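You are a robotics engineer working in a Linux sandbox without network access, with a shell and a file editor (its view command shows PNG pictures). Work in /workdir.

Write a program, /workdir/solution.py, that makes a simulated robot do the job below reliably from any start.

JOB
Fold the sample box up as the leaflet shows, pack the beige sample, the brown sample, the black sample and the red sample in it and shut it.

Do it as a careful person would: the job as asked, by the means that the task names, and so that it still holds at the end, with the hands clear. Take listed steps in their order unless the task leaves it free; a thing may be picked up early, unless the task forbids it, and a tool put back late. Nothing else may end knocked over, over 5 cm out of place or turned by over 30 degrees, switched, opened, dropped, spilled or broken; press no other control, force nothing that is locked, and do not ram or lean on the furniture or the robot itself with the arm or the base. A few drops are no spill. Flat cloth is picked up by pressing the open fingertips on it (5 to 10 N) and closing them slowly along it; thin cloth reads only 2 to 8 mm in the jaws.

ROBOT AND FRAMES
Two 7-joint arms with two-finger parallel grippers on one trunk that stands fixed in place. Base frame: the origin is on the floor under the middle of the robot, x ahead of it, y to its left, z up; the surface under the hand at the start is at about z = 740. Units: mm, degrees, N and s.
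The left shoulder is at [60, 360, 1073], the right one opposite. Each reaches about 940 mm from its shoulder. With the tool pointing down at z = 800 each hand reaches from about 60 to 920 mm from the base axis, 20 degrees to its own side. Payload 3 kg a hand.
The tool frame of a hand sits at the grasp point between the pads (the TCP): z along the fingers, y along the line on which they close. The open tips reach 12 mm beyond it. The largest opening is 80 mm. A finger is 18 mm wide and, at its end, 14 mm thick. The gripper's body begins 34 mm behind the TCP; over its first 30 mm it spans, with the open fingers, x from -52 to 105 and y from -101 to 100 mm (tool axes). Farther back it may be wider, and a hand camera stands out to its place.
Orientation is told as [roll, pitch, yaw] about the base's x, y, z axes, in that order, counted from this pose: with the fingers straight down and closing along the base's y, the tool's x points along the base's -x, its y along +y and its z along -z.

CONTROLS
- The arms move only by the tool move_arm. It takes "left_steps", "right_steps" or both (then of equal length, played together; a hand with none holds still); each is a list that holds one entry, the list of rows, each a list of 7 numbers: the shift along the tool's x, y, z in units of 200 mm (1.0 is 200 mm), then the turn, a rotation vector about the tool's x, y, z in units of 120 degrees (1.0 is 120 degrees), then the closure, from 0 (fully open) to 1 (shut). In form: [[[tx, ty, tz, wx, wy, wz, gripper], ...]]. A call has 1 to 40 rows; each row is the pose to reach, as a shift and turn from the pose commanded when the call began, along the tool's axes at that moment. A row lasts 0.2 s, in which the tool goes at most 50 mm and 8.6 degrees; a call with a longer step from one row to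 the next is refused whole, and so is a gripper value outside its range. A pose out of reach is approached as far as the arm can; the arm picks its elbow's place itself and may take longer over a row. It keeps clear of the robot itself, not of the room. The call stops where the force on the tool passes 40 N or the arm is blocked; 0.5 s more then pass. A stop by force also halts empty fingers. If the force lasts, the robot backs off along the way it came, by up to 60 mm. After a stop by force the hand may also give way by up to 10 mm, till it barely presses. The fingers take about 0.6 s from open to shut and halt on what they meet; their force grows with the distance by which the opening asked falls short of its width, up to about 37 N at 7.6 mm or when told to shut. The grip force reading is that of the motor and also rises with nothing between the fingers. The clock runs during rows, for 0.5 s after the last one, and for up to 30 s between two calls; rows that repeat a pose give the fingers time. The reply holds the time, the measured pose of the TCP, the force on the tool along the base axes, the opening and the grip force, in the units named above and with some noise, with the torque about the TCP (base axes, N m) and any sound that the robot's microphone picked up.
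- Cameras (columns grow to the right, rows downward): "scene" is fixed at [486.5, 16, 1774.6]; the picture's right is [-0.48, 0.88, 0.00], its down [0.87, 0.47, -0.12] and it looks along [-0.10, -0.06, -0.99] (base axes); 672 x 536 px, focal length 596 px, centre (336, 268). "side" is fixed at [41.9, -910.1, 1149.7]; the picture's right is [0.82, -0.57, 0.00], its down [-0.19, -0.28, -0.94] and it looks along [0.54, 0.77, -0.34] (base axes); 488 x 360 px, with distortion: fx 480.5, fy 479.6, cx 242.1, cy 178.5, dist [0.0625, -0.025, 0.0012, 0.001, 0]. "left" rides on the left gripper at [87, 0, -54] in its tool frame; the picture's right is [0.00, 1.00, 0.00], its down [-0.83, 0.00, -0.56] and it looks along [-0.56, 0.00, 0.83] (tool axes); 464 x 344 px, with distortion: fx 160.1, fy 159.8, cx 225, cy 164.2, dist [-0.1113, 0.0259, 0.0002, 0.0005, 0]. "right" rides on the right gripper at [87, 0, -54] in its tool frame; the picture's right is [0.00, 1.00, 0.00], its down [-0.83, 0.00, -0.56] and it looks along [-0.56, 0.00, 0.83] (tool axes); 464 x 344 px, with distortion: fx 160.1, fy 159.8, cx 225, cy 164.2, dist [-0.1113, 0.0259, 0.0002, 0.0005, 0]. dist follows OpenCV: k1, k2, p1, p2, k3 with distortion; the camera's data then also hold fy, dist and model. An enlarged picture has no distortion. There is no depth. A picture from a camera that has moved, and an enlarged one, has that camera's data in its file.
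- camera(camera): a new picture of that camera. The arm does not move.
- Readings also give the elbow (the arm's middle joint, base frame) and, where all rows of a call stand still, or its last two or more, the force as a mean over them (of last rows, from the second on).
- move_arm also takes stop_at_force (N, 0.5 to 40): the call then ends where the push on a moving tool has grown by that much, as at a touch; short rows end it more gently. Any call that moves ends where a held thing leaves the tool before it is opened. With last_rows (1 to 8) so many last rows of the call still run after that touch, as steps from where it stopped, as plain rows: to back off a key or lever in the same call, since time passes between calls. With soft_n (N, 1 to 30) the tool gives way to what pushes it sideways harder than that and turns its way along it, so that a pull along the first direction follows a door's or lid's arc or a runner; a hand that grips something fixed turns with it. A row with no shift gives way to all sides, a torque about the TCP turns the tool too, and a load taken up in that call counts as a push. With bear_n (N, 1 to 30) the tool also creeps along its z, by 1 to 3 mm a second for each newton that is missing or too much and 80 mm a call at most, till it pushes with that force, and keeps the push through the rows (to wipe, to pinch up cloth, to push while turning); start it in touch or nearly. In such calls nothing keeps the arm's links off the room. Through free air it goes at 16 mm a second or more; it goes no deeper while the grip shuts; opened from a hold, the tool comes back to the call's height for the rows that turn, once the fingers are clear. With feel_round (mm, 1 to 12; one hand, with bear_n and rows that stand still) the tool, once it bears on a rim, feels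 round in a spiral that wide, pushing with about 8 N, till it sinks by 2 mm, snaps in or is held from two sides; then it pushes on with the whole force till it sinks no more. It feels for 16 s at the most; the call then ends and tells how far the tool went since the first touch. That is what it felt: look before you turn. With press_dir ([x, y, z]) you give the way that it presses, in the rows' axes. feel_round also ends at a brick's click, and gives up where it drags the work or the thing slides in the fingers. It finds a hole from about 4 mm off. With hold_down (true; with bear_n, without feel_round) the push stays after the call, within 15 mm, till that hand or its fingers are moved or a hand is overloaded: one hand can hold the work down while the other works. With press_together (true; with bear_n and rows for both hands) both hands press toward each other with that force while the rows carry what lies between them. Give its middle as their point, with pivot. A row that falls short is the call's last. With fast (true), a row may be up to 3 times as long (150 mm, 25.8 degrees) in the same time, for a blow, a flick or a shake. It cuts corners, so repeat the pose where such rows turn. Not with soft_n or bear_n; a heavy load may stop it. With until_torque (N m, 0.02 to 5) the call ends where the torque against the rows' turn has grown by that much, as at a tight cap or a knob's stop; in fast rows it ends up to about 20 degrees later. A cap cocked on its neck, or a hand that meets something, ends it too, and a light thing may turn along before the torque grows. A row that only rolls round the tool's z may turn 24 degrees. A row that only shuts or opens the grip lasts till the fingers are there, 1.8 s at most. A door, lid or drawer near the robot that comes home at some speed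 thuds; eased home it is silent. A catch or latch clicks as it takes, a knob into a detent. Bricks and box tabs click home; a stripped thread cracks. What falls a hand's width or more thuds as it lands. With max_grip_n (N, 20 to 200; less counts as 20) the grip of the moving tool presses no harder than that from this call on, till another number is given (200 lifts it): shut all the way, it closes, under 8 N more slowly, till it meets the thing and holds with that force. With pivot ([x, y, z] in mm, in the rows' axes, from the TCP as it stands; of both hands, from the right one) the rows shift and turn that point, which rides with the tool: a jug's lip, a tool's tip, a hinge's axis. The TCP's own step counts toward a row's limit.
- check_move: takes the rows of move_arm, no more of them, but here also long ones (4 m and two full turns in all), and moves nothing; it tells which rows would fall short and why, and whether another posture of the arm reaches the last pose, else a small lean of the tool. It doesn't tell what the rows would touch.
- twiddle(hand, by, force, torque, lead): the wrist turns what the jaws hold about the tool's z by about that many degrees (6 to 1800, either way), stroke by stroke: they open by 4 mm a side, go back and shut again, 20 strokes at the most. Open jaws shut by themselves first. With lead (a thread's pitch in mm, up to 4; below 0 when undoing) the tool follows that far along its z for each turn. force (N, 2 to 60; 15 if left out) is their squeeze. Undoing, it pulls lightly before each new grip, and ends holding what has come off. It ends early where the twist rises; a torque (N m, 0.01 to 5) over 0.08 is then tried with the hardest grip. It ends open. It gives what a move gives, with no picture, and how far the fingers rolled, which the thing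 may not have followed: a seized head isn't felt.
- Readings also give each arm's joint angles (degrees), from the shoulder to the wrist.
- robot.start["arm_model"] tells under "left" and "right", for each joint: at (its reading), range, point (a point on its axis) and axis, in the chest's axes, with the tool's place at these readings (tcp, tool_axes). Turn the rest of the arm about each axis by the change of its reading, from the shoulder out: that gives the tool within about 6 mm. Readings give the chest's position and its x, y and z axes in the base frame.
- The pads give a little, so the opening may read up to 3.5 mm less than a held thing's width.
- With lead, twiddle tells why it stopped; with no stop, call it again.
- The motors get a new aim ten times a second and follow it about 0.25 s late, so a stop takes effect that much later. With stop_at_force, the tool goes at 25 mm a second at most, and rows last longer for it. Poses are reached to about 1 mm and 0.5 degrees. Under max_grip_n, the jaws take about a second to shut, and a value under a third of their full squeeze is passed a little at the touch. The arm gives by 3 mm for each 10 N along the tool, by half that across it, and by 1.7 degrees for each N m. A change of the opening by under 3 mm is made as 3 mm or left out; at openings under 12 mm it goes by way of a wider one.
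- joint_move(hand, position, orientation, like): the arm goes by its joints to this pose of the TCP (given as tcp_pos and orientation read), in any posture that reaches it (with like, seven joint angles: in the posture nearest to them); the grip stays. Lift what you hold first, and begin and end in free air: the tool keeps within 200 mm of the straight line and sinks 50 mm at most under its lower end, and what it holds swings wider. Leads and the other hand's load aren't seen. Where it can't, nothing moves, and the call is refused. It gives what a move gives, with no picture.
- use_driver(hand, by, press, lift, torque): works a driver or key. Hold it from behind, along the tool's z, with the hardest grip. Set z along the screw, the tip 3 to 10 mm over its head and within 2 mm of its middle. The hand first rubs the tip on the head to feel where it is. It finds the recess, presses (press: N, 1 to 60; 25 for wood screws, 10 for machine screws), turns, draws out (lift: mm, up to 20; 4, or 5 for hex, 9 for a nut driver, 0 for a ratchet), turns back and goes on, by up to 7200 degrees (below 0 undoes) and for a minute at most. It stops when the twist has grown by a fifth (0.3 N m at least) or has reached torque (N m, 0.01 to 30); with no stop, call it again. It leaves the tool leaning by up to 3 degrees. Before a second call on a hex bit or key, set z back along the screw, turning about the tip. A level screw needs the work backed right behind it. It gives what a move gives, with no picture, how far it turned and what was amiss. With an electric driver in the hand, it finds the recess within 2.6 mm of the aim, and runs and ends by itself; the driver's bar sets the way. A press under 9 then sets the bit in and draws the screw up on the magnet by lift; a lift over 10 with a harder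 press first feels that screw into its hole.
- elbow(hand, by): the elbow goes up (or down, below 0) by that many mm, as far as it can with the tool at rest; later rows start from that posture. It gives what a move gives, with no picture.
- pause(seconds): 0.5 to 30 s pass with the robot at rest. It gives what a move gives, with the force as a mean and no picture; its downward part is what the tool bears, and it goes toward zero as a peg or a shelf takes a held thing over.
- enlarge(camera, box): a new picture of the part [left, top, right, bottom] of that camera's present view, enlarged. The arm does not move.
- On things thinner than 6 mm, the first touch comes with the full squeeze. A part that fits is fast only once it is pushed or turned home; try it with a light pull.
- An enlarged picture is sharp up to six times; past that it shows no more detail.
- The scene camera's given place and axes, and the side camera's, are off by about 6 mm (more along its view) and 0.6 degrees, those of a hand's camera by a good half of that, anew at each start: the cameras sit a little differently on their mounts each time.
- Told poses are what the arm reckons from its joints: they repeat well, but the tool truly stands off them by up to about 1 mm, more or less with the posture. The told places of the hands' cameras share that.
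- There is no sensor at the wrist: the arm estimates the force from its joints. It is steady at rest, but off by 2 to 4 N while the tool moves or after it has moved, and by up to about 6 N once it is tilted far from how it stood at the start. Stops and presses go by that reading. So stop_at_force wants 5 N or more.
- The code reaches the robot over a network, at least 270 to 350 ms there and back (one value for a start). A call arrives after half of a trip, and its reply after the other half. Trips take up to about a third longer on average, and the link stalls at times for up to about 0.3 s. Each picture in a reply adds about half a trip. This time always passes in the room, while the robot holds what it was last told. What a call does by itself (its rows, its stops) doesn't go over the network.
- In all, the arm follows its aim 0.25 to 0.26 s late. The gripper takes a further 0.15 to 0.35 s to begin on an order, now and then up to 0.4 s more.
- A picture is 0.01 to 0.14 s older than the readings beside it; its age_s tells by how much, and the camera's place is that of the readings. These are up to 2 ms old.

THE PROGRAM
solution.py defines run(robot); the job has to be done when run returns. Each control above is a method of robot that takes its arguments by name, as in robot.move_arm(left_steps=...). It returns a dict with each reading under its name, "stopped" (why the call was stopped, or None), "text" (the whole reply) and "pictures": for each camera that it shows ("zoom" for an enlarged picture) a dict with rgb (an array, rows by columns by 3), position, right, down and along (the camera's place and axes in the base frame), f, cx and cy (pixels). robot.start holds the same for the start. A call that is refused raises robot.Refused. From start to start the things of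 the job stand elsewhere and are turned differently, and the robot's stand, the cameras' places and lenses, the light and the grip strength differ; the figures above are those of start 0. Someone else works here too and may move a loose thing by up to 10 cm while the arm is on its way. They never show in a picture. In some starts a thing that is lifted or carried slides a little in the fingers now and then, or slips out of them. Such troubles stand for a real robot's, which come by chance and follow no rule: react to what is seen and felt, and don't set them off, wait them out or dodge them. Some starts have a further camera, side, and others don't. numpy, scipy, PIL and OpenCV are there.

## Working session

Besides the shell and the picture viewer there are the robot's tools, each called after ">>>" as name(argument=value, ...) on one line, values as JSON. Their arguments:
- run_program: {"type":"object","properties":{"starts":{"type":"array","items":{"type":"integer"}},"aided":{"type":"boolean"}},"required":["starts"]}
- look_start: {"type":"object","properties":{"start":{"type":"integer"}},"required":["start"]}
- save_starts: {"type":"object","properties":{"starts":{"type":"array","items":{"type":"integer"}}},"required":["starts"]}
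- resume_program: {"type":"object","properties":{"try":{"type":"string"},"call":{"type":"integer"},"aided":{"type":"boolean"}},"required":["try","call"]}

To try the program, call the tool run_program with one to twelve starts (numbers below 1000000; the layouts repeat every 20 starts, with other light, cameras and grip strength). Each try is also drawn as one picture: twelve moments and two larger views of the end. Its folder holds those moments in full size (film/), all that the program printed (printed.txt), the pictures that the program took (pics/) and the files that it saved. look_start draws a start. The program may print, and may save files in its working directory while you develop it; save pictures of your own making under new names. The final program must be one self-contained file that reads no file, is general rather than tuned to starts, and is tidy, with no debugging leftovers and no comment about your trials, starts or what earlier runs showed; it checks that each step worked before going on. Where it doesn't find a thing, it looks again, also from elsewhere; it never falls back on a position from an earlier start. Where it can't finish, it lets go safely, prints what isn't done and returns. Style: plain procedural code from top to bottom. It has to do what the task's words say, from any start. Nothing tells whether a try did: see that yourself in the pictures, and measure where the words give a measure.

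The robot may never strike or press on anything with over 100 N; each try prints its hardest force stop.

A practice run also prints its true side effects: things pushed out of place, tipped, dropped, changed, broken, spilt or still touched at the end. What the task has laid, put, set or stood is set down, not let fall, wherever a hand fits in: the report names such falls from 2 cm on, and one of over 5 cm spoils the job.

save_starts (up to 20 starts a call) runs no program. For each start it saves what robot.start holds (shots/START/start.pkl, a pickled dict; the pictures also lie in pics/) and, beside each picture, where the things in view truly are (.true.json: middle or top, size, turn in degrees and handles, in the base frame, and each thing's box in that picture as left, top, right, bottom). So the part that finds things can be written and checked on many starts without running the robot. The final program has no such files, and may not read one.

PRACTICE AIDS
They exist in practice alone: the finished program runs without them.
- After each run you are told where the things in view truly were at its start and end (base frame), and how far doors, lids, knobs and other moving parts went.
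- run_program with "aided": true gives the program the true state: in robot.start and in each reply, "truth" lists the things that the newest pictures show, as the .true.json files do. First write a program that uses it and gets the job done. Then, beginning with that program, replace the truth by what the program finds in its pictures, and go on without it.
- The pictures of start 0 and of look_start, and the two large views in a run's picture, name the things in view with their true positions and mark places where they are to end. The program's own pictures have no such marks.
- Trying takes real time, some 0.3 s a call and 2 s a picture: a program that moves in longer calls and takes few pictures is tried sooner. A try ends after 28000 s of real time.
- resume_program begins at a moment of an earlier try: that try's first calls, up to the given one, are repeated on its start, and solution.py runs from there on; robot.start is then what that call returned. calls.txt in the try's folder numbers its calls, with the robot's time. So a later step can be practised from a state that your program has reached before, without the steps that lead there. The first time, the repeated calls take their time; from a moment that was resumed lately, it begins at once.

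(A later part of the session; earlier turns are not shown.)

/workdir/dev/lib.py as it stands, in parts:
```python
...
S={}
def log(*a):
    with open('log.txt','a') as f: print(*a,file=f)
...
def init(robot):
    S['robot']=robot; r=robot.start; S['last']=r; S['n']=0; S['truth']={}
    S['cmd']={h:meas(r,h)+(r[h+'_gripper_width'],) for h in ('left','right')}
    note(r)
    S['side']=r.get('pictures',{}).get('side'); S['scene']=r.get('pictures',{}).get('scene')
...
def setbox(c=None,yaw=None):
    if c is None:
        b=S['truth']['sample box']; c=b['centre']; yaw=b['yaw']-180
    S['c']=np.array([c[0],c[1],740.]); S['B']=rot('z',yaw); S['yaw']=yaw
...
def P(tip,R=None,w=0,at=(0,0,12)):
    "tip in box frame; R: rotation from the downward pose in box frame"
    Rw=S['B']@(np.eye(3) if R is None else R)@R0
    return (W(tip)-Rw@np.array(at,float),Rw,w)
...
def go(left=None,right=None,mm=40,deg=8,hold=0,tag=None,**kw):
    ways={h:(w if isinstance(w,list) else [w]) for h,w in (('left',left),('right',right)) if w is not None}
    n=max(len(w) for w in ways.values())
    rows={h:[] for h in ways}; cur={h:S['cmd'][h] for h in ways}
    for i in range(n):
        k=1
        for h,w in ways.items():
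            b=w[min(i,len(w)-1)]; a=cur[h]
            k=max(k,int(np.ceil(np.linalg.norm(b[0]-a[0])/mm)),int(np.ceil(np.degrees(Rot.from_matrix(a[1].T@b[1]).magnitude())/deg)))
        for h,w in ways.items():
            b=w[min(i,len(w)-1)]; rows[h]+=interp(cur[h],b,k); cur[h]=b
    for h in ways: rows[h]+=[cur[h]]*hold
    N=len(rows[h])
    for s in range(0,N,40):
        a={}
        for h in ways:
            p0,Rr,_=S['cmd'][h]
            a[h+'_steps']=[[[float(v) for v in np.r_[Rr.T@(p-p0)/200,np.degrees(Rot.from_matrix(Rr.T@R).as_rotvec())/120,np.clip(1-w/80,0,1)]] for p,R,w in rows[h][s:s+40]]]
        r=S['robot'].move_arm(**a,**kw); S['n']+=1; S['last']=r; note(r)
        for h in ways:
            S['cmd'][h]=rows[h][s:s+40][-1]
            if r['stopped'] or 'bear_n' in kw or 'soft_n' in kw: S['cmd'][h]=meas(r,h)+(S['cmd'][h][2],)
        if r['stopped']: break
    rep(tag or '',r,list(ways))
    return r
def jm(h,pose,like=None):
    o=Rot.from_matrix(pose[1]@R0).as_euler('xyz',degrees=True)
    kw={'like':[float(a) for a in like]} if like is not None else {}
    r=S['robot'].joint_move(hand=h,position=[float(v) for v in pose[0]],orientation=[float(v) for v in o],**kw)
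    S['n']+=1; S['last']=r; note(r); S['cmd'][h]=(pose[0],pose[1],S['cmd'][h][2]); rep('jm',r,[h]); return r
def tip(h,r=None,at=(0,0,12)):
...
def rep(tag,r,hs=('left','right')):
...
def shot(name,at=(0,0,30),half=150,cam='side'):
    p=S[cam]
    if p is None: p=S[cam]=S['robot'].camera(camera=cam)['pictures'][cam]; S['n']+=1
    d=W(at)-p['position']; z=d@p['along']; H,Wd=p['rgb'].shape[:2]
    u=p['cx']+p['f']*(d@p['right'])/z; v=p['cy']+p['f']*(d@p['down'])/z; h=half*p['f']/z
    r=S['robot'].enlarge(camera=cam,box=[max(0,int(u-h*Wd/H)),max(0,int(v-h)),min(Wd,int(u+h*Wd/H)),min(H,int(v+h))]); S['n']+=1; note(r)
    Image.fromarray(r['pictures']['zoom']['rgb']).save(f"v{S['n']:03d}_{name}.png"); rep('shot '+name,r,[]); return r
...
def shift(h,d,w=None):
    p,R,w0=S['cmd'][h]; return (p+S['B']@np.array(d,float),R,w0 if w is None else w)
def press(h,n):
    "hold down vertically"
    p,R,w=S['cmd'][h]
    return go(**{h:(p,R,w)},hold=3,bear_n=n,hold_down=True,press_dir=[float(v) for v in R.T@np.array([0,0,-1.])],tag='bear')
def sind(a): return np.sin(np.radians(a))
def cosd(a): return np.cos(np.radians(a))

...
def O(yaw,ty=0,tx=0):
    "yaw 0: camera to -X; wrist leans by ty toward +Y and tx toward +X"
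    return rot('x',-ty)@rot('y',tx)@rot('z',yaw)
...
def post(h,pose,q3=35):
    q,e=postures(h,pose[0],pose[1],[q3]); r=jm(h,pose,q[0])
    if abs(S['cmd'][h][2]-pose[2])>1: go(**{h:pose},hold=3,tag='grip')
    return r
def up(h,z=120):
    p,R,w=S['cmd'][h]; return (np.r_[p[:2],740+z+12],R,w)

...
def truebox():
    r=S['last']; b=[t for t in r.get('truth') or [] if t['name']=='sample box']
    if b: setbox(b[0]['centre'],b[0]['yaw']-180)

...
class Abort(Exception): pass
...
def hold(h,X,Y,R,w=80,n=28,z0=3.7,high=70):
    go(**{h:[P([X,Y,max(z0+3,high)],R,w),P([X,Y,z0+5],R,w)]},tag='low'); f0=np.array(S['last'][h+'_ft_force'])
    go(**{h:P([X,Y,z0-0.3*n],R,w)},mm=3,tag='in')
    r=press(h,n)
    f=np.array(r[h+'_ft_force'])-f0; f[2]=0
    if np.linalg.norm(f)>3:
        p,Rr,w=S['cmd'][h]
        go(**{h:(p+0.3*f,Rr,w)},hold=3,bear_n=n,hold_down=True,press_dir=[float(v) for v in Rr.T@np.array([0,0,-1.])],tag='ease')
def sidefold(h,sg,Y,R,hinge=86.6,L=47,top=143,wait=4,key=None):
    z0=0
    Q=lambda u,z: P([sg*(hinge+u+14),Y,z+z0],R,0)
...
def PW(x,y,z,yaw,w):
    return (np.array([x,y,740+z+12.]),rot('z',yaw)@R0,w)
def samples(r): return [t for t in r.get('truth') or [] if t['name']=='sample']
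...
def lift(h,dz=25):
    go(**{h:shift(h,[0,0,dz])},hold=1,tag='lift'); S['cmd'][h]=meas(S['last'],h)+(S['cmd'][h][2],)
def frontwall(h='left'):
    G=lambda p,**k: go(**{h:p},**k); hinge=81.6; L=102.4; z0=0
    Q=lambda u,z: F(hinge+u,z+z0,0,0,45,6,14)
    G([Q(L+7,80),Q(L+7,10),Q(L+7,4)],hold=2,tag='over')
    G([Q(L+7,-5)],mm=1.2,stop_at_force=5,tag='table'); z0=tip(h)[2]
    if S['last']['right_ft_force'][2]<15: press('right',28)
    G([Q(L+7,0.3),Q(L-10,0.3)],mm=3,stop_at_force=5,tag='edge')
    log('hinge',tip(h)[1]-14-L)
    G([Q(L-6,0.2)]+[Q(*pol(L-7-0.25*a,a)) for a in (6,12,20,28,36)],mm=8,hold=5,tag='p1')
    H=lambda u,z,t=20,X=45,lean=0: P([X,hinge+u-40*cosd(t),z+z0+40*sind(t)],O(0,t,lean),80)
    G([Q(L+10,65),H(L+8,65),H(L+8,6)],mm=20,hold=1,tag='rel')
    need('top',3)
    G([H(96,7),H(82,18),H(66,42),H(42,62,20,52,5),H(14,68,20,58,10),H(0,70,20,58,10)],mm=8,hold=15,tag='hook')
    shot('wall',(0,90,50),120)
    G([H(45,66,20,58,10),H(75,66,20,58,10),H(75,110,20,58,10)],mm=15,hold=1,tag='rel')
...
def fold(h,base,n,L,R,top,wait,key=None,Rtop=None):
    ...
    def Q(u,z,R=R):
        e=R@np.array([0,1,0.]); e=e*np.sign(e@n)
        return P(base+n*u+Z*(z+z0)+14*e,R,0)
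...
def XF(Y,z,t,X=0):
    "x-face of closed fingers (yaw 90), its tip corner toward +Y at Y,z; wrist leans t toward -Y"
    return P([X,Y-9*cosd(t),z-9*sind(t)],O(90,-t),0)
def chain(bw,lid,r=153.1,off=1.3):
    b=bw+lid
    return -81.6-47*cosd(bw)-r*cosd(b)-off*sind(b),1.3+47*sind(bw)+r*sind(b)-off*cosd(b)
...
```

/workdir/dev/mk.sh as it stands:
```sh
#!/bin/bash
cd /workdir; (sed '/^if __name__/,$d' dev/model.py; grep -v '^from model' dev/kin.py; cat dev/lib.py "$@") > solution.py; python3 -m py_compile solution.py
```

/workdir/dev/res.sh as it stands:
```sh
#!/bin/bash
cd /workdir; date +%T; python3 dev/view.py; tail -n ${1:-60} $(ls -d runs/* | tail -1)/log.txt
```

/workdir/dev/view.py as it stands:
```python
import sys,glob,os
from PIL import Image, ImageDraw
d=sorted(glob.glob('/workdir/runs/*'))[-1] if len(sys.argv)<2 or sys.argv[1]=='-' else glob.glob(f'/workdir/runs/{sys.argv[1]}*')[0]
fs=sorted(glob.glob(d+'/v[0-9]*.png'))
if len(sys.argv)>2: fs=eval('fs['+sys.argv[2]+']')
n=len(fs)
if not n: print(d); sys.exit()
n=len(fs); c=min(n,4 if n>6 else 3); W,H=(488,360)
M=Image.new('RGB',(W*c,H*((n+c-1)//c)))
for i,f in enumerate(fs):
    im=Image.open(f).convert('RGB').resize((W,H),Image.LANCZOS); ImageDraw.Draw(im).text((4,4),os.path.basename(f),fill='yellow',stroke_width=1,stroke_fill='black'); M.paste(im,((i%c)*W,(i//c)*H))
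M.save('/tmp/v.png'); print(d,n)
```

```bash
cd /workdir && dev/res.sh 16 | cut -c1-260
```

```text
00:41:44
/workdir/runs/040_start18 4
[1] s2 548.2 L F[-0.7 -0.1 -1.6] R tip[-0.1  8.3 95.1] err[-0.1  0.1  0.5] F[ 1.5  0.3 -0.2] w0.0 g17 | sF=89 sN=89 ebN=89 fw=89 top=84 bw=86 lid=69 flap=91 wF=92 wN=92  box[0. 0. 1.] dy0 tilt0 | 
[2] funnel 551.0 L tip[-0.2 81.2 57.8] err[-0.3  1.2  0. ] F[1.2 0.7 0.4] w0.0 g19 R F[ 0.5  0.3 -1. ] | sF=89 sN=89 ebN=89 fw=89 top=84 bw=87 lid=68 flap=91 wF=92 wN=92  box[0. 0. 1.] dy0 tilt0 | 
[3] on wall 553.4 L tip[ 1.3 80.9 50.1] err[0. 0. 0.] F[1.3 1.8 0.9] w0.0 g19 R F[ 0.6  0.8 -0.3] | sF=89 sN=89 ebN=89 fw=89 top=84 bw=87 lid=67 flap=91 wF=92 wN=92  box[0. 0. 1.] dy0 tilt0 | stopped in row 7 (left hand): the force on the tool changed by as mu
[5] shot s2  | sF=89 sN=89 fw=89 top=84 in=95 bw=87 lid=67 flap=91 wF=92 wN=92  box[0. 0. 1.] dy0 tilt0 | 
[6] s3 557.5 L F[ 0.2  0.7 -0.4] R tip[-0.1 17.3 68.1] err[-0.  -0.4  0.6] F[ 1.9 -1.   0.3] w0.0 g16 | sF=89 sN=89 fw=89 top=84 in=95 bw=90 lid=80 flap=96 wF=92 wN=92  box[-0. -1.  1.] dy0 tilt0 | 
[7] shot s3  | sF=89 sN=89 fw=89 top=84 in=95 bw=90 lid=80 flap=96 wF=92 wN=92  box[-0. -1.  1.] dy0 tilt0 | 
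[8] away 561.5 L tip[ -1.  157.7  75.4] err[-0.9 -0.2 -0.4] F[ 0.5 -0.  -0.7] w0.0 g18 R F[ 2.2 -2.1 -0.7] | sF=89 sN=89 fw=89 top=84 in=95 bw=90 lid=80 flap=96 wF=92 wN=92  box[-0. -1.  1.] dy0 tilt0 | 
[9] s4 564.0 L F[ 0.2  0.3 -1. ] R tip[ 0.6 23.9 47.6] err[ 0.5 -0.6  5.9] F[-1.2 -4.3 10.3] w0.0 g17 | sF=89 sN=89 fw=89 top=84 in=95 bw=91 lid=92 flap=96 wF=92 wN=92  box[1.1 2.  1. ] dy0 tilt0 | 
[10] shot s4  | sF=89 sN=89 ebN=90 fw=89 top=84 bw=91 lid=92 flap=96 wF=92 wN=92  box[1.1 2.  1. ] dy0 tilt0 | 
[11] off 566.7 L F[-0.1 -0.2 -0.3] R tip[ -0.7  24.8 170.6] err[-0.7  0.2  0.3] F[ 1.5  0.2 -1.1] w0.0 g18 | sF=89 sN=89 ebF=86 ebN=86 fw=89 top=84 lid=52 flap=96 wF=92 wN=92  box[0.1 2.  1. ] dy0 tilt0 | 
[12] pause 572.6 L F[-0.1 -0.3 -0.3] R F[ 1.5  0.2 -1.2] | sF=89 sN=89 ebF=86 ebN=86 fw=89 top=84 lid=52 flap=96 wF=92 wN=92  box[0.1 2.  1. ] dy0 tilt0 | 
[13] shot off  | sF=89 sN=89 ebF=86 ebN=86 fw=89 top=84 lid=52 flap=96 wF=92 wN=92  box[0.1 2.  1. ] dy0 tilt0 | 
```

View /tmp/v.png

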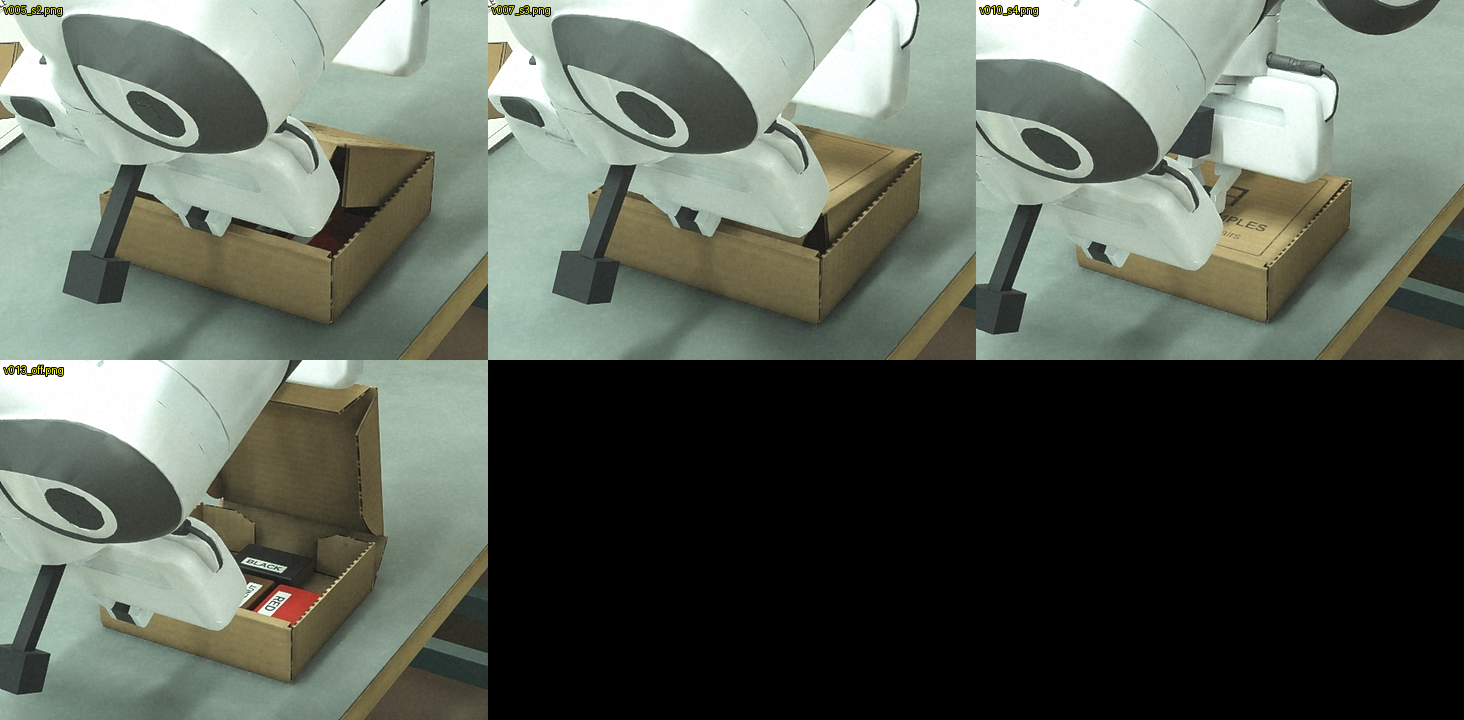

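```bash
cd /workdir
head -12 runs/036_start18/log.txt | cut -c1-150; tail -3 runs/035_start18/log.txt | cut -c1-200
cat > dev/e3.py <<'EOF'
def LF(Y,z,t=28,X=0):
    return P([X,Y+9*cosd(t),z-9*sind(t)],O(-90,t),0)
def GF(bw,lid,t,w=0,d=13):
    Y,z=chain(bw,lid,153.1,0)
    return P([0,Y+d*sind(t),z+d*cosd(t)],O(180,t),w)
def pack(s,X,Y,yaw,h='left'):
    for k in range(3):
        c=s['centre']; a=(s['yaw']+90+180)%180-180
        go(**{h:[up(h,110)[:2]+(80,),PW(c[0],c[1],80,a,80),PW(c[0],c[1],30,a,80)]},hold=3,tag='at sample')
        s=min(samples(S['robot'].camera(camera='left'))+samples(S['robot'].camera(camera='scene')),key=lambda s:np.linalg.norm(np.array(s['centre'])-c)); S['n']+=2
        if np.linalg.norm(np.array(s['centre'])-c)<3: break
    go(**{h:PW(c[0],c[1],6,a,80)},tag='down')
    go(**{h:PW(c[0],c[1],6,a,0)},tag='grip')
    go(**{h:[PW(c[0],c[1],75,a,0),P([X,Y,75],O(yaw),0),P([X,Y,16],O(yaw),0)]},tag='carry')
    go(**{h:P([X,Y,7],O(yaw),0)},mm=2,stop_at_force=6,tag='down')
    go(**{h:shift(h,[0,0,0],73)},tag='open')
    go(**{h:P([X,Y,80],O(yaw),73)},tag='up')
def main(robot):
    init(robot); S['both']=1
    setbox(); log(S['cmd'])
    go(left=[shift('left',[0,0,0],34)],tag='open'); go(left=up('left',75)); go(left=P([40,78,75],O(0,0,10),0),hold=2)
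    go(left=P([40,78,54],O(0,0,10),0),hold=1)
    go(left=P([40,78,38],O(0,0,10),0),mm=2,stop_at_force=20,tag='click')
    go(left=[P([40,78,90],O(0,0,10),0),P([0,150,110],O(-90),0)])
    lift('right'); go(right=[up('right',100),P([0,-300,110],O(90),0)]); truebox()
    hold('left',0,-165,O(-90,15),0,28,4.5,110)
    for sg,key in ((1,'wF'),(-1,'wN')): fold('right',(sg*81.8,-240),(sg,0),38,O(90,-8),156,6,key)
    go(right=P([0,-350,80],O(135),0))
    fold('right',(50,-281.7),(0,-1),38.3,O(180,0,5),134,4,'flap',O(180,-10,5))
    lift('left'); go(left=up('left',100)); truebox()
    HL=O(-90,30)
    go(left=[P([87,50,90],HL,30),P([87,50,32],HL,30)],hold=1,tag='at side')
    go(left=P([87,50,32],HL,0),tag='grip')
    G=lambda w,**k: go(right=w,**k)
    G([up('right',90),GF(0,0,-18,40,80),GF(0,0,-18,40)],hold=1,tag='at flap')
    G(GF(0,0,-18),tag='grip')
    G([GF(1.3*a,0.7*a,-18+2*a) for a in (5,10,15,20,25,30)],mm=20,hold=5,tag='lift')
    G(GF(39,21,42,60),tag='open')
    G([GF(39,21,42,60,60),GF(39,21,10,0,80)],mm=15,hold=1,tag='off')
    post('right',XF(-320,130,20))
    G([XF(-310,28,22)],mm=25,hold=1,tag='low')
    G([XF(-262,30,22)]+[XF(*chain(b,l,r),t) for b,l,r,t in((18,20,125,25),(32,28,120,30))],mm=12,hold=1,tag='lift')
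    G([XF(*chain(b,l,r),t) for b,l,r,t in((50,30,105,35),(70,24,75,40),(90,22,45,40))],mm=12,hold=25,tag='wall')
    G([XF(-190,80,40),XF(-270,90,40),XF(-290,130,30)],mm=25,hold=1,tag='rel')
    go(left=shift('left',[0,0,0],30),tag='open'); go(left=[P([87,50,90],HL,30),P([0,200,110],O(-90),80)]); truebox()
    for X,Y,yaw in ((-49,7,0),(49,7,0),(0,7,0),(0,-52,-90)):
        ss=sorted([s for s in samples(robot.camera(camera='scene'))+samples(robot.camera(camera='left')) if s['centre'][1]>200],key=lambda s:s['centre'][0]); S['n']+=2
        pack(ss[0],X,Y,yaw)
    go(left=P([0,230,110],O(-90),0)); truebox()
    shot('packed',(0,-40,60),200)
EOF
dev/mk.sh dev/e3.py
```

```text
[1] lift 304.0 L F[-0.1  0.  -3.1] R tip[  -0.8 -101.7   17.1] err[ -1.8  -2.1 -12.4] F[ 0.1 -0.5  1. ] w79.9 g0 | sF=89 sN=89 efN=90 ebF=85 ebN=84 fw
[2]  306.7 L F[-1.6 -0.4 -2.8] R tip[  -0.8 -329.9   99.9] err[-0.8 -0.  -0.1] F[-0.8  1.5 -0.9] w0.0 g19 | sF=89 sN=89 efN=90 ebF=85 fw=90 top=79 in=
[3] jm 309.6 L F[-0.4  0.8 -2.3] R tip[ 139.6 -259.5   90.1] err[-0.3  0.5  0.1] F[-0.1 -0.6  0.2] w0.0 g18 | sF=89 sN=89 efN=90 ebF=85 fw=90 top=79 i
[4] jm 312.5 L tip[  -0.3 -120.    99.3] err[-0.2 -0.  -0.7] F[ 0.4  2.4 -2.7] w40.3 g0 R F[0.9 0.4 0.2] | sF=89 sN=89 ebF=85 ebN=84 top=79  box[0. 0.
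[5] grip 314.5 L tip[  -0.2 -119.7   99.4] err[-0.1  0.3 -0.6] F[ 0.5  2.5 -2.6] w0.0 g17 R F[0.8 0.5 0.2] | sF=89 sN=89 ebF=85 ebN=84 top=79  box[0. 
[6] low 316.4 L tip[  -0.2 -165.2    9.4] err[-0.2 -0.2 -0.1] F[-0.5  1.2 -1.7] w0.0 g18 R F[1.3 0.8 0.3] | sF=89 sN=89 ebF=85 ebN=84 in=100  box[0. 0
[7] in 318.2 L tip[   0.5 -165.6    4.8] err[ 0.5 -0.6  8.7] F[-3.5  6.2 15.7] w0.0 g18 R F[1.5 0.8 0.4] | sF=89 sN=89 ebF=85 ebN=84 in=100  box[0. 0.
[8] bear 319.9 L tip[   0.6 -165.8    4.6] err[0. 0. 0.] F[-6.8 10.  27.5] w0.0 g18 R F[1.4 0.8 0.4] | sF=89 sN=89 ebF=85 ebN=84 in=100  box[0. 0. 1.]
[9] ease 321.6 L tip[   0.6 -165.8    4.7] err[0. 0. 0.] F[-3.   2.3 28.4] w0.0 g18 R F[1.4 0.8 0.4] | sF=89 sN=89 ebF=85 ebN=84 in=100  box[0. 0. 1.]
[10] over 323.5 L F[-3.   2.  28.4] R tip[ 140.5 -239.9    4.2] err[-0.3  0.1  0.2] F[0.6 0.5 1.2] w0.0 g19 | sF=89 sN=89 ebF=85 ebN=84 in=100  box[0.
[11] table 325.4 L F[-3.   2.2 28.5] R tip[ 140.4 -240.3    1.7] err[0. 0. 0.] F[0.8 0.4 0.6] w0.0 g19 | sF=89 sN=89 ebF=85 ebN=84 in=100  box[0. 0. 1
[12] p1 328.6 L F[-4.   2.2 28.9] R tip[ 120.7 -240.3   27. ] err[ 4.1 -0.3  2.3] F[10.6 -1.3  2.4] w0.0 g19 | sF=89 sN=89 ebF=85 ebN=84 in=100 wF=42 
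[12] open 300.3 L tip[52.9 78.2 12.5] err[ 1.   1.2 -1.5] F[ 0.4 -1.2 -2.3] w40.3 g0 R F[ 0.7  0.5 27.1] | sF=89 sN=89 efN=90 ebF=85 ebN=84 fw=90 top=79 in=100  box[-1.  1.  1.] dy1 tilt0 | 
[13] up 302.2 L tip[52.1 78.4 78.6] err[ 0.2  1.4 -1.4] F[ 0.4  0.4 -2.9] w40.3 g0 R F[ 0.7  0.5 27. ] | sF=89 sN=89 efN=90 ebF=85 ebN=84 fw=90 top=79 in=100  box[-1.  1.  1.] dy1 tilt0 | 
[14] shot up  | sF=89 sN=89 efN=90 ebF=85 ebN=84 fw=90 top=79 in=100  box[-1.  1.  1.] dy1 tilt0 | 
```

>>> resume_program(try="035_start18", call=123, aided=true)

```text
start 18: the program ran to its end; ended at 362 s after 24 calls; force stops 1, the hardest at 40 N; side effects: sample box lid is still touched; picture: runs/041_start18/film.png
truly, at the start (base frame, mm): sample box middle [500.0, -123.0, 741.0], turned 166.0 degrees; sample middle [681.0, 218.0, 749.0], turned 77.0 degrees; sample box inside top [500.0, -125.0, 743.0], turned 166.0 degrees; sample middle [537.0, 168.0, 749.0], turned 127.0 degrees; sample middle [688.0, 109.0, 749.0], turned -169.0 degrees; sample middle [444.0, 159.0, 749.0], turned -108.0 degrees; sample box back wall middle [476.0, -226.0, 741.0], turned to -0.0 degrees (shut 90.0, open 0.0); sample box right back ear middle [369.0, -200.0, 741.0], turned to 0.0 degrees (shut 90.0, open 0.0); sample box left back ear middle [583.0, -251.0, 741.0], turned to 0.0 degrees (shut 90.0, open 0.0); sample box right side middle [393.0, -98.0, 741.0], turned to -0.0 degrees (shut 90.0, open 0.0); sample box left side middle [607.0, -149.0, 741.0], turned to 0.0 degrees (shut 90.0, open 0.0); sample box lid middle [452.0, -323.0, 741.0], turned to -0.0 degrees (shut 90.0, open 0.0); sample box front wall middle [525.0, -21.0, 741.0], turned to -0.0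 degrees (shut 90.0, open 0.0); sample box right lid wing middle [354.0, -303.0, 741.0], turned to 0.0 degrees (shut 90.0, open 0.0); sample box left lid wing middle [549.0, -349.0, 741.0], turned to 0.0 degrees (shut 90.0, open 0.0); sample box wall top middle [531.0, 5.0, 741.0], turned to -0.0 degrees (shut 90.0, open 0.0)
truly, at the end (base frame, mm): sample box middle [523.0, -2.0, 742.0], turned -176.0 degrees; sample middle [701.0, 330.0, 749.0], turned 180.0 degrees; sample box inside top [523.0, -4.0, 743.0], turned -176.0 degrees; sample middle [520.0, 330.0, 749.0], turned 180.0 degrees; sample middle [610.0, 330.0, 749.0], turned -180.0 degrees; sample middle [429.0, 330.0, 749.0], turned 0.0 degrees; sample box lid middle [537.0, -207.0, 741.0], turned to 0.0 degrees (shut 90.0, open 0.0); sample box right lid wing middle [438.0, -217.0, 742.0], turned to 0.8 degrees (shut 90.0, open 0.0); sample box back wall middle [530.0, -107.0, 741.0], turned to -0.0 degrees (shut 90.0, open 0.0); sample box right back ear middle [468.0, -87.0, 765.0], turned to 84.0 degrees (shut 90.0, open 0.0); sample box left lid wing middle [620.0, -204.0, 760.0], turned to 88.9 degrees (shut 90.0, open 0.0); sample box left back ear middle [589.0, -78.0, 765.0], turned to 85.0 degrees (shut 90.0, open 0.0); sample box lid flap middle [544.0, -302.0, 742.0], turned to 0.3 degrees (shut 90.0, open 0.0); sample box right side middle [436.0, -8.0, 765.0], turned to 88.9 degrees (shut 90.0, open 0.0); sample box left side middle [609.0, 4.0, 765.0], turned to 88.9 degrees (shut 90.0, open 0.0); sample box inner wall middle [517.0, 73.0, 766.0], turned to 94.9 degrees (shut 90.0, open 0.0)
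truly, parts that move: sample box back wall turns from 90 (shut) to 0 (open) degrees: -0 at the start, -0.2 to -0 on the way, -0 at the end; sample box right back ear turns from 90 (shut) to 0 (open) degrees: 0 at the start, 0 to 84.1 on the way, 84 at the end; sample box left back ear turns from 90 (shut) to 0 (open) degrees: 0 at the start, 0 to 85 on the way, 85 at the end; sample box right side turns from 90 (shut) to 0 (open) degrees: -0 at the start, -0 to 88.9 on the way, 88.9 at the end; sample box left side turns from 90 (shut) to 0 (open) degrees: 0 at the start, 0 to 88.9 on the way, 88.9 at the end; sample box lid turns from 90 (shut) to 0 (open) degrees: -0 at the start, -0 to 6.2 on the way, 0 at the end; sample box front wall turns from 90 (shut) to 0 (open) degrees: -0 at the start, -0 to 89.5 on the way, 89.4 at the end; sample box right lid wing turns from 90 (shut) to 0 (open) degrees: 0 at the start, 0 to 10.8 on the way, 0.8 at the end
```

```bash
cd /workdir && dev/res.sh 200 | grep -E 'click|pause|rel |grip|lift|wall|ABORT|stopp|shot|off' | sed 's/err\[[^]]*\]//; s/ R F\[[^]]*\]//; s/ L F\[[^]]*\]//' | cut -c1-200; tail -1 runs/041_start18/calls.txt
```

```text
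[5] click 310.1 L tip[40.7 77.5 52.2]  F[-0.7  0.9  0.6] w0.0 g18 | sF=89 sN=89 ebF=85 ebN=84 fw=89 top=84 in=95  box[0. 0. 1.] dy0 tilt0 | stopped in row 6 (left hand): the force on the tool changed 
[7] lift 314.9 R tip[  -0.6 -101.8   17.1]  F[ 0.4  0.1 -0.7] w79.9 g0 | sF=89 sN=89 ebF=85 ebN=84 fw=89 top=84 in=95  box[-1. -1.  1.] dy0 tilt0 | 
[14] table 331.5 R tip[ 139.9 -239.3    1.8]  F[ 1.6 -0.3  0.7] w0.0 g19 | sF=89 sN=89 ebF=85 ebN=84 in=95  box[ 1. -0.  2.] dy0 tilt0 | stopped in row 5 (right hand): the force on the tool changed by
[16] rel 336.8 R tip[ 138.  -239.8    3. ]  F[ 0.7 -0.5 -0.2] w0.0 g18 | sF=89 sN=89 ebF=85 ebN=84 in=95 wF=16  box[ 1. -0.  2.] dy-1 tilt0 | 
[19] pause 349.3 | sF=89 sN=89 ebF=85 ebN=84 in=95 wF=151  box[ 2. -0.  2.] dy-1 tilt0 | 
[20] rel 351.8 R tip[ 115.7 -240.    70.9]  F[ 1.4 -0.5 -0.6] w0.0 g19 | sF=89 sN=89 ebF=85 ebN=84 in=95 wF=89  box[ 2. -0.  2.] dy-1 tilt0 | 
[22] table 356.3 R tip[-140.1 -241.4    1.9]  F[1.9 0.4 0.2] w0.0 g0 | sF=89 sN=89 ebF=85 ebN=84 in=95 wF=89  box[2. 1. 1.] dy-1 tilt0 | stopped in row 3 (right hand): the force on the tool passed its
[24] rel 361.6 R tip[-137.9 -240.2    2.9]  F[-0.7 -0.4  0.9] w0.0 g0 | sF=89 sN=89 ebF=85 ebN=84 in=95 wF=89  box[1.1 3.  2. ] dy3 tilt0 | 
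ABORT wN 0.8
147 361.6 s move_arm
```

```bash
cd /workdir && sed -n '5p;9,13p;15p;21,24p' runs/041_start18/log.txt | sed 's/sF=89 sN=89 ebF=85 ebN=84//' | cut -c1-300; grep -A1 '\] table' runs/036_start18/log.txt | cut -c1-200
```

```text
       [ 0.2, -0. , -1. ]]), 79.6)}
[4]  307.9 L tip[40.7 77.7 53.5] err[ 0.7 -0.2 -0.5] F[ 0.   0.1 -1.7] w0.0 g18 R F[ 1.   0.6 26.7] |  fw=90 top=79 in=100  box[0. 0. 1.] dy0 tilt0 | 
[5] click 310.1 L tip[40.7 77.5 52.2] err[0. 0. 0.] F[-0.7  0.9  0.6] w0.0 g18 R F[ 1.   0.5 26.7] |  fw=89 top=84 in=95  box[0. 0. 1.] dy0 tilt0 | stopped in row 6 (left hand): the force on the tool changed by as much as was asked; the c heard: click, click
[6]  313.6 L tip[ -0.2 150.4 109.3] err[-0.2  0.4 -0.7] F[-0.4 -0.3 -3.2] w0.0 g18 R F[ 0.5 -0.3 27.5] |  fw=89 top=84 in=95  box[0. 0. 1.] dy0 tilt0 | 
[7] lift 314.9 L F[ 0.8  0.1 -4. ] R tip[  -0.6 -101.8   17.1] err[ -1.6  -2.2 -12.4] F[ 0.4  0.1 -0.7] w79.9 g0 |  fw=89 top=84 in=95  box[-1. -1.  1.] dy0 tilt0 | 
[8]  318.8 L F[-0.8  0.9 -3. ] R tip[   0.1 -300.2  109.2] err[ 0.2 -0.2 -0.8] F[ 0.2 -0.2  0.4] w0.0 g19 | sF=89 sN=89 fw=89 top=84 in=95  box[-1. -1.  1.] dy0 tilt0 | 
[10] in 323.8 L tip[   0.6 -165.5    5. ] err[ 0.6 -0.5  8.9] F[-4.1  5.2 18.5] w0.0 g18 R F[ 0.1 -0.7  0. ] |  in=95  box[ 1. -0.  1.] dy0 tilt0 | 
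[16] rel 336.8 L F[-3.2  1.1 28.8] R tip[ 138.  -239.8    3. ] err[ 0.2  0.2 -0.8] F[ 0.7 -0.5 -0.2] w0.0 g18 |  in=95 wF=16  box[ 1. -0.  2.] dy-1 tilt0 | 
[17] p2 340.1 L F[-3.4  0.9 28.5] R tip[ 102.9 -239.3   29.9] err[1.7 0.7 1.4] F[6.9 2.9 1.2] w0.0 g18 |  in=95 wF=75  box[ 2. -0.  2.] dy-1 tilt0 | 
[18] top 342.4 L F[-3.   0.7 28.2] R tip[  70.4 -239.7   16.3] err[1.  0.3 2.7] F[1.6 0.8 6.6] w0.0 g19 |  in=95 wF=149  box[ 2. -0.  2.] dy-1 tilt0 | 
[19] pause 349.3 L F[-3.   0.6 28.1] R F[1.8 0.5 5.5] |  in=95 wF=151  box[ 2. -0.  2.] dy-1 tilt0 | 
[11] table 325.4 L F[-3.   2.2 28.5] R tip[ 140.4 -240.3    1.7] err[0. 0. 0.] F[0.8 0.4 0.6] w0.0 g19 | sF=89 sN=89 ebF=85 ebN=84 in=100  box[0. 0. 1.] dy0 tilt0 | stopped in row 5 (right hand): the 
[12] p1 328.6 L F[-4.   2.2 28.9] R tip[ 120.7 -240.3   27. ] err[ 4.1 -0.3  2.3] F[10.6 -1.3  2.4] w0.0 g19 | sF=89 sN=89 ebF=85 ebN=84 in=100 wF=42  box[ 1. -0.  2.] dy-1 tilt0 | 
--
[19] table 350.7 L F[-2.8  2.2 28.2] R tip[-141.2 -238.4    1.7] err[0. 0. 0.] F[0.8 0.8 2.9] w0.0 g19 | sF=89 sN=89 ebF=85 ebN=84 in=100 wF=94  box[ 1. -0.  2.] dy-1 tilt0 | stopped in row 4 (right h
[20] p1 353.8 L F[ 3.5  1.5 26.2] R tip[-121.6 -241.8   24.1] err[-4.9 -1.7 -0.6] F[-12.9  -3.6   3.7] w0.0 g19 | sF=89 sN=89 ebF=85 ebN=84 in=100 wF=94 wN=36  box[1. 1. 2.] dy1 tilt0 | 
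--
[29] table 379.6 L F[ 0.9  2.6 29.7] R tip[  49.7 -340.6    1. ] err[0. 0. 0.] F[0.7 0.4 0.7] w0.0 g19 | sF=89 sN=89 ebF=85 ebN=84 in=100 wF=94 wN=93  box[1. 1. 2.] dy1 tilt0 | stopped in row 6 (right
[30] p1 382.8 L F[ 1.4  2.4 28.8] R tip[  49.7 -320.5   25.6] err[-0.2 -3.8  1.3] F[-0.4 -8.5  3.4] w0.0 g19 | sF=89 sN=89 ebF=85 ebN=84 in=100 flap=43 wF=94 wN=93  box[1. 1. 2.] dy1 tilt0 | 
```

```bash
cd /workdir
python3 - <<'EOF'
s=open('dev/lib.py').read()
s=s.replace("""    rep(tag or '',r,list(ways))
    return r
def jm""","""    rep(tag or '',r,list(ways))
    for h in ways: HOLD.pop(h,None)
    if r['stopped'] and 'passed its' in r['stopped']:
        for h,n in list(HOLD.items()): press(h,n)
    return r
HOLD={}
def jm""")
s=s.replace("""    return go(**{h:(p,R,w)},hold=3,bear_n=n,hold_down=True,press_dir=[float(v) for v in R.T@np.array([0,0,-1.])],tag='bear')""","""    r=go(**{h:(p,R,w)},hold=3,bear_n=n,hold_down=True,press_dir=[float(v) for v in R.T@np.array([0,0,-1.])],tag='bear'); HOLD[h]=n; return r""")
s=s.replace("""tag='ease')
""","""tag='ease')
    HOLD[h]=n
""")
s=s.replace("G([Q(L+7,-5)],mm=1.2,stop_at_force=5","G([Q(L+7,-3)],mm=0.7,stop_at_force=5")
open('dev/lib.py','w').write(s)
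EOF
sed -i 's/ log(S\[.cmd.\])//' dev/e3.py; dev/mk.sh dev/e3.py
cat > dev/sum.sh <<'EOF'
#!/bin/bash
# compact log of the last run; $1 = grep pattern
cd /workdir; d=$(ls -d runs/* | tail -1); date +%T; python3 dev/view.py >/dev/null; tail -1 $d/calls.txt
grep -E "${1:-.}" $d/log.txt | sed -E 's/err\[[^]]*\] //g; s/ [LR] F\[[^]]*\]//; s/ +/ /g; s/stopped in row [0-9]+ \([a-z]+ hand\): the force on the tool //; s/changed by as much as was asked; the c/touch/; s/ tilt0//' | sed -E "s/ (${2:-xxxx})=[-0-9]+//g" | cut -c1-190
EOF
chmod +x dev/sum.sh
```

```text
(no output)
```

>>> resume_program(try="035_start18", call=123, aided=true)

```text
start 18: the program ran to its end; ended at 524 s after 103 calls; force stops 1, the hardest at 53 N; side effects: none; picture: runs/042_start18/film.png
truly, at the start (base frame, mm): sample box middle [500.0, -123.0, 741.0], turned 166.0 degrees; sample middle [681.0, 218.0, 749.0], turned 77.0 degrees; sample box inside top [500.0, -125.0, 743.0], turned 166.0 degrees; sample middle [537.0, 168.0, 749.0], turned 127.0 degrees; sample middle [688.0, 109.0, 749.0], turned -169.0 degrees; sample middle [444.0, 159.0, 749.0], turned -108.0 degrees; sample box back wall middle [476.0, -226.0, 741.0], turned to -0.0 degrees (shut 90.0, open 0.0); sample box right back ear middle [369.0, -200.0, 741.0], turned to 0.0 degrees (shut 90.0, open 0.0); sample box left back ear middle [583.0, -251.0, 741.0], turned to 0.0 degrees (shut 90.0, open 0.0); sample box right side middle [393.0, -98.0, 741.0], turned to -0.0 degrees (shut 90.0, open 0.0); sample box left side middle [607.0, -149.0, 741.0], turned to 0.0 degrees (shut 90.0, open 0.0); sample box lid middle [452.0, -323.0, 741.0], turned to -0.0 degrees (shut 90.0, open 0.0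); sample box front wall middle [525.0, -21.0, 741.0], turned to -0.0 degrees (shut 90.0, open 0.0); sample box right lid wing middle [354.0, -303.0, 741.0], turned to 0.0 degrees (shut 90.0, open 0.0); sample box left lid wing middle [549.0, -349.0, 741.0], turned to 0.0 degrees (shut 90.0, open 0.0); sample box wall top middle [531.0, 5.0, 741.0], turned to -0.0 degrees (shut 90.0, open 0.0)
truly, at the end (base frame, mm): sample box middle [526.0, 2.0, 741.0], turned 180.0 degrees; sample middle [526.0, -52.0, 752.0], turned -179.0 degrees; sample box inside top [526.0, 0.0, 743.0], turned 180.0 degrees; sample middle [576.0, 9.0, 752.0], turned -90.0 degrees; sample middle [526.0, 9.0, 761.0], turned -90.0 degrees; sample middle [482.0, 14.0, 752.0], turned 90.0 degrees; sample box lid flap middle [525.0, -256.0, 868.0], turned to -6.9 degrees (shut 90.0, open 0.0); sample box lid middle [525.0, -182.0, 808.0], turned to 19.8 degrees (shut 90.0, open 0.0); sample box right lid wing middle [443.0, -172.0, 824.0], turned to 90.1 degrees (shut 90.0, open 0.0); sample box left lid wing middle [607.0, -173.0, 824.0], turned to 91.1 degrees (shut 90.0, open 0.0); sample box wall top middle [526.0, 81.0, 789.0], turned to 84.1 degrees (shut 90.0, open 0.0); sample box front wall middle [526.0, 84.0, 765.0], turned to 89.4 degrees (shut 90.0, open 0.0); sample box back wall middle [525.0, -102.0, 750.0], turned to 20.8 degrees (shut 90.0, open 0.0); sample box right back ear middle [465.0, -78.0, 765.0], turned to 84.2 degrees (shut 90.0, open 0.0); sample box left back ear middle [586.0, -79.0, 765.0], turned to 85.1 degrees (shut 90.0, open 0.0); sample box right side middle [439.0, 3.0, 765.0], turned to 88.9 degrees (shut 90.0, open 0.0)
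truly, parts that move: sample box back wall turns from 90 (shut) to 0 (open) degrees: -0 at the start, -0.2 to 63.4 on the way, 20.8 at the end; sample box right back ear turns from 90 (shut) to 0 (open) degrees: 0 at the start, 0 to 84.3 on the way, 84.2 at the end; sample box left back ear turns from 90 (shut) to 0 (open) degrees: 0 at the start, 0 to 87.9 on the way, 85.1 at the end; sample box right side turns from 90 (shut) to 0 (open) degrees: -0 at the start, -0 to 88.9 on the way, 88.9 at the end; sample box left side turns from 90 (shut) to 0 (open) degrees: 0 at the start, 0 to 90 on the way, 89.9 at the end; sample box lid turns from 90 (shut) to 0 (open) degrees: -0 at the start, -0 to 19.9 on the way, 19.8 at the end; sample box front wall turns from 90 (shut) to 0 (open) degrees: -0 at the start, -0 to 89.5 on the way, 89.4 at the end; sample box right lid wing turns from 90 (shut) to 0 (open) degrees: 0 at the start, 0 to 152.7 on the way, 90.1 at the end
```

```bash
cd /workdir && dev/sum.sh 'click|pause|rel |grip|lift|wall|ABORT|stopp|shot|off' 'sF|sN|ebF|ebN|in|fw|top|efN|efF'
```

```text
00:52:40
226 523.6 s enlarge
[5] click 310.1 L tip[40.6 77.7 52. ] F[-1.6 1.5 1.6] w0.0 g18 | box[0. 0. 1.] dy0 | touch heard: click, click
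[7] lift 314.9 R tip[ -1.5 -101.6 17.2] F[ 1.1 0.7 -0.6] w79.9 g0 | box[-1. -1. 1.] dy-1 | 
[14] table 332.1 R tip[ 141. -240.1 1.8] F[0.7 0.1 0.2] w0.0 g19 | box[ 1. -0. 2.] dy1 | changed by as much as was asked; the 
[16] rel 337.5 R tip[ 137.7 -239.4 4. ] F[0.9 0.4 0.4] w0.0 g18 | wF=18 box[ 2. -0. 2.] dy-1 | 
[19] pause 349.9 R F[2.2 0.4 3.7] | wF=154 box[ 2. -0. 2.] dy-1 | 
[20] rel 352.6 R tip[ 115.6 -239.3 71.4] F[ 0.2 -0.4 -0.5] w0.0 g19 | wF=91 box[ 2. -0. 2.] dy-1 | 
[22] table 357.4 R tip[-140.8 -239.9 1.9] F[ 1.2 0.4 -0.3] w0.0 g19 | wF=91 box[ 2. -0. 2.] dy-1 | changed by as much as was asked; the 
[24] rel 362.9 R tip[-137.9 -240.5 3.6] F[1.2 1. 0.4] w0.0 g19 | wF=91 wN=13 box[2. 1. 2.] dy1 | 
[27] pause 375.4 R F[ 1.5 -0.2 5.1] | wF=91 wN=153 box[2. 1. 2.] dy1 | 
[28] rel 377.9 R tip[-115.1 -240. 71.8] F[ 0.6 -0.5 -0.3] w0.0 g18 | wF=91 wN=90 box[2. 1. 2.] dy1 | 
[31] table 384.9 R tip[ 50.6 -340.1 1. ] F[0.2 0.8 3.4] w0.0 g18 | wF=91 wN=90 box[2. 1. 2.] dy1 | changed by as much as was asked; the 
[33] rel 390.2 R tip[ 49.5 -338.7 2.9] F[ 1. -0.4 0.6] w0.0 g19 | flap=15 wF=91 wN=90 box[2. 1. 2.] dy1 | 
[36] pause 401.2 R F[ 1.3 -2.4 2.7] | flap=132 wF=91 wN=90 box[2. 1. 2.] dy1 | 
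[37] rel 403.6 R tip[ 49.8 -316.9 70.8] F[ 1.1 -1. -0.2] w0.0 g19 | flap=76 wF=91 wN=90 box[2. 1. 2.] dy1 | 
[38] lift 405.0 L tip[ -2. -163.3 12.8] F[-0.9 1.8 -1.5] w0.0 g18 | flap=76 wF=91 wN=90 box[1. 2. 2.] dy0 | 
[41] grip 410.8 L tip[87.2 49.6 33.2] F[ 0.6 1.1 -1. ] w2.9 g24 | flap=76 wF=91 wN=90 box[ 1. -0. 2.] dy0 | 
[43] grip 414.6 R tip[ -0.1 -285.6 13.4] F[2. 1.7 0.6] w2.9 g24 | flap=72 wF=91 wN=90 box[ 1. -0. 2.] dy0 | 
[44] lift 418.9 R tip[ -0.1 -187.7 174.1] F[-2. -1.6 3.3] w2.9 g24 | bw=40 lid=17 flap=74 wF=91 wN=90 box[ 1. -0. 3.] dy0 tilt1 | 
[46] off 423.6 R tip[ 0.1 -182.7 242.8] F[ 0. 0.3 -0.5] w0.0 g18 | bw=10 flap=76 wN=90 box[ 1. -0. 3.] dy0 tilt1 | 
[49] lift 432.2 R tip[ 0.4 -190.6 125.7] F[ 1.2 -2.8 -0.4] w0.0 g18 | bw=41 lid=17 flap=28 wF=91 wN=90 box[1. 2. 2.] dy0 | 
[50] wall 434.9 R tip[ 3.4 -122.7 134.9] F[ 3.5 -5.4 7.2] w1.1 g1 | bw=63 lid=16 flap=-47 wF=91 wN=90 box[3. 8. 2.] dy-1 | passed its limit at 53 N (the readin
[51] rel 437.9 R tip[ -0.3 -296.1 120.9] F[ 1.7 -0.2 -1.8] w0.0 g0 | lid=20 flap=-7 wF=91 wN=90 box[3. 5. 2.] dy0 | 
[60] grip 450.6 L tip[-94. 331.9 9.7] F[ 0.6 0.3 -3.2] w65.2 g24 | bw=21 lid=20 flap=-7 wF=91 wN=90 box[0. 0. 1.] dy0 | 
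[62] down 456.5 L tip[-47.3 11.3 12.5] F[-0.8 0.2 -2.2] w65.2 g24 | bw=21 lid=20 flap=-7 box[0. 0. 1.] dy0 | touch
[74] grip 473.4 L tip[-83.9 338.4 7.1] F[-1.1 0.3 -2.9] w65.2 g24 | bw=21 lid=20 flap=-7 wF=91 wN=90 box[0. 0. 1.] dy0 | 
[76] down 479.9 L tip[49.1 7. 10.3] F[-0.1 1.3 -1.6] w65.2 g24 | bw=21 lid=20 flap=-7 box[0. 0. 1.] dy0 | touch
[85] grip 492.8 L tip[ 82.1 328.1 6.8] F[-0.5 -0.1 -1.2] w65.2 g24 | bw=21 lid=20 flap=-7 wF=91 wN=90 box[0. 0. 1.] dy0 | 
[87] down 498.4 L tip[ 1.1 6.1 17.5] F[ 0.1 -0.8 -0.2] w65.5 g24 | bw=21 lid=20 flap=-7 box[0. 0. 1.] dy0 | touch
[96] grip 511.5 L tip[171. 330.3 5.5] F[-0.1 0.5 -2.3] w65.5 g24 | bw=21 lid=20 flap=-7 wF=91 wN=90 box[0. 0. 1.] dy0 | 
[98] down 517.4 L tip[ -0.7 -51.1 8.7] F[ 0.1 -0.6 -1.7] w65.5 g24 | bw=21 lid=20 flap=-7 box[0. 0. 1.] dy0 | touch
[103] shot packed | bw=21 lid=20 flap=-7 wF=91 wN=90 box[0. 0. 1.] dy0 | 
```

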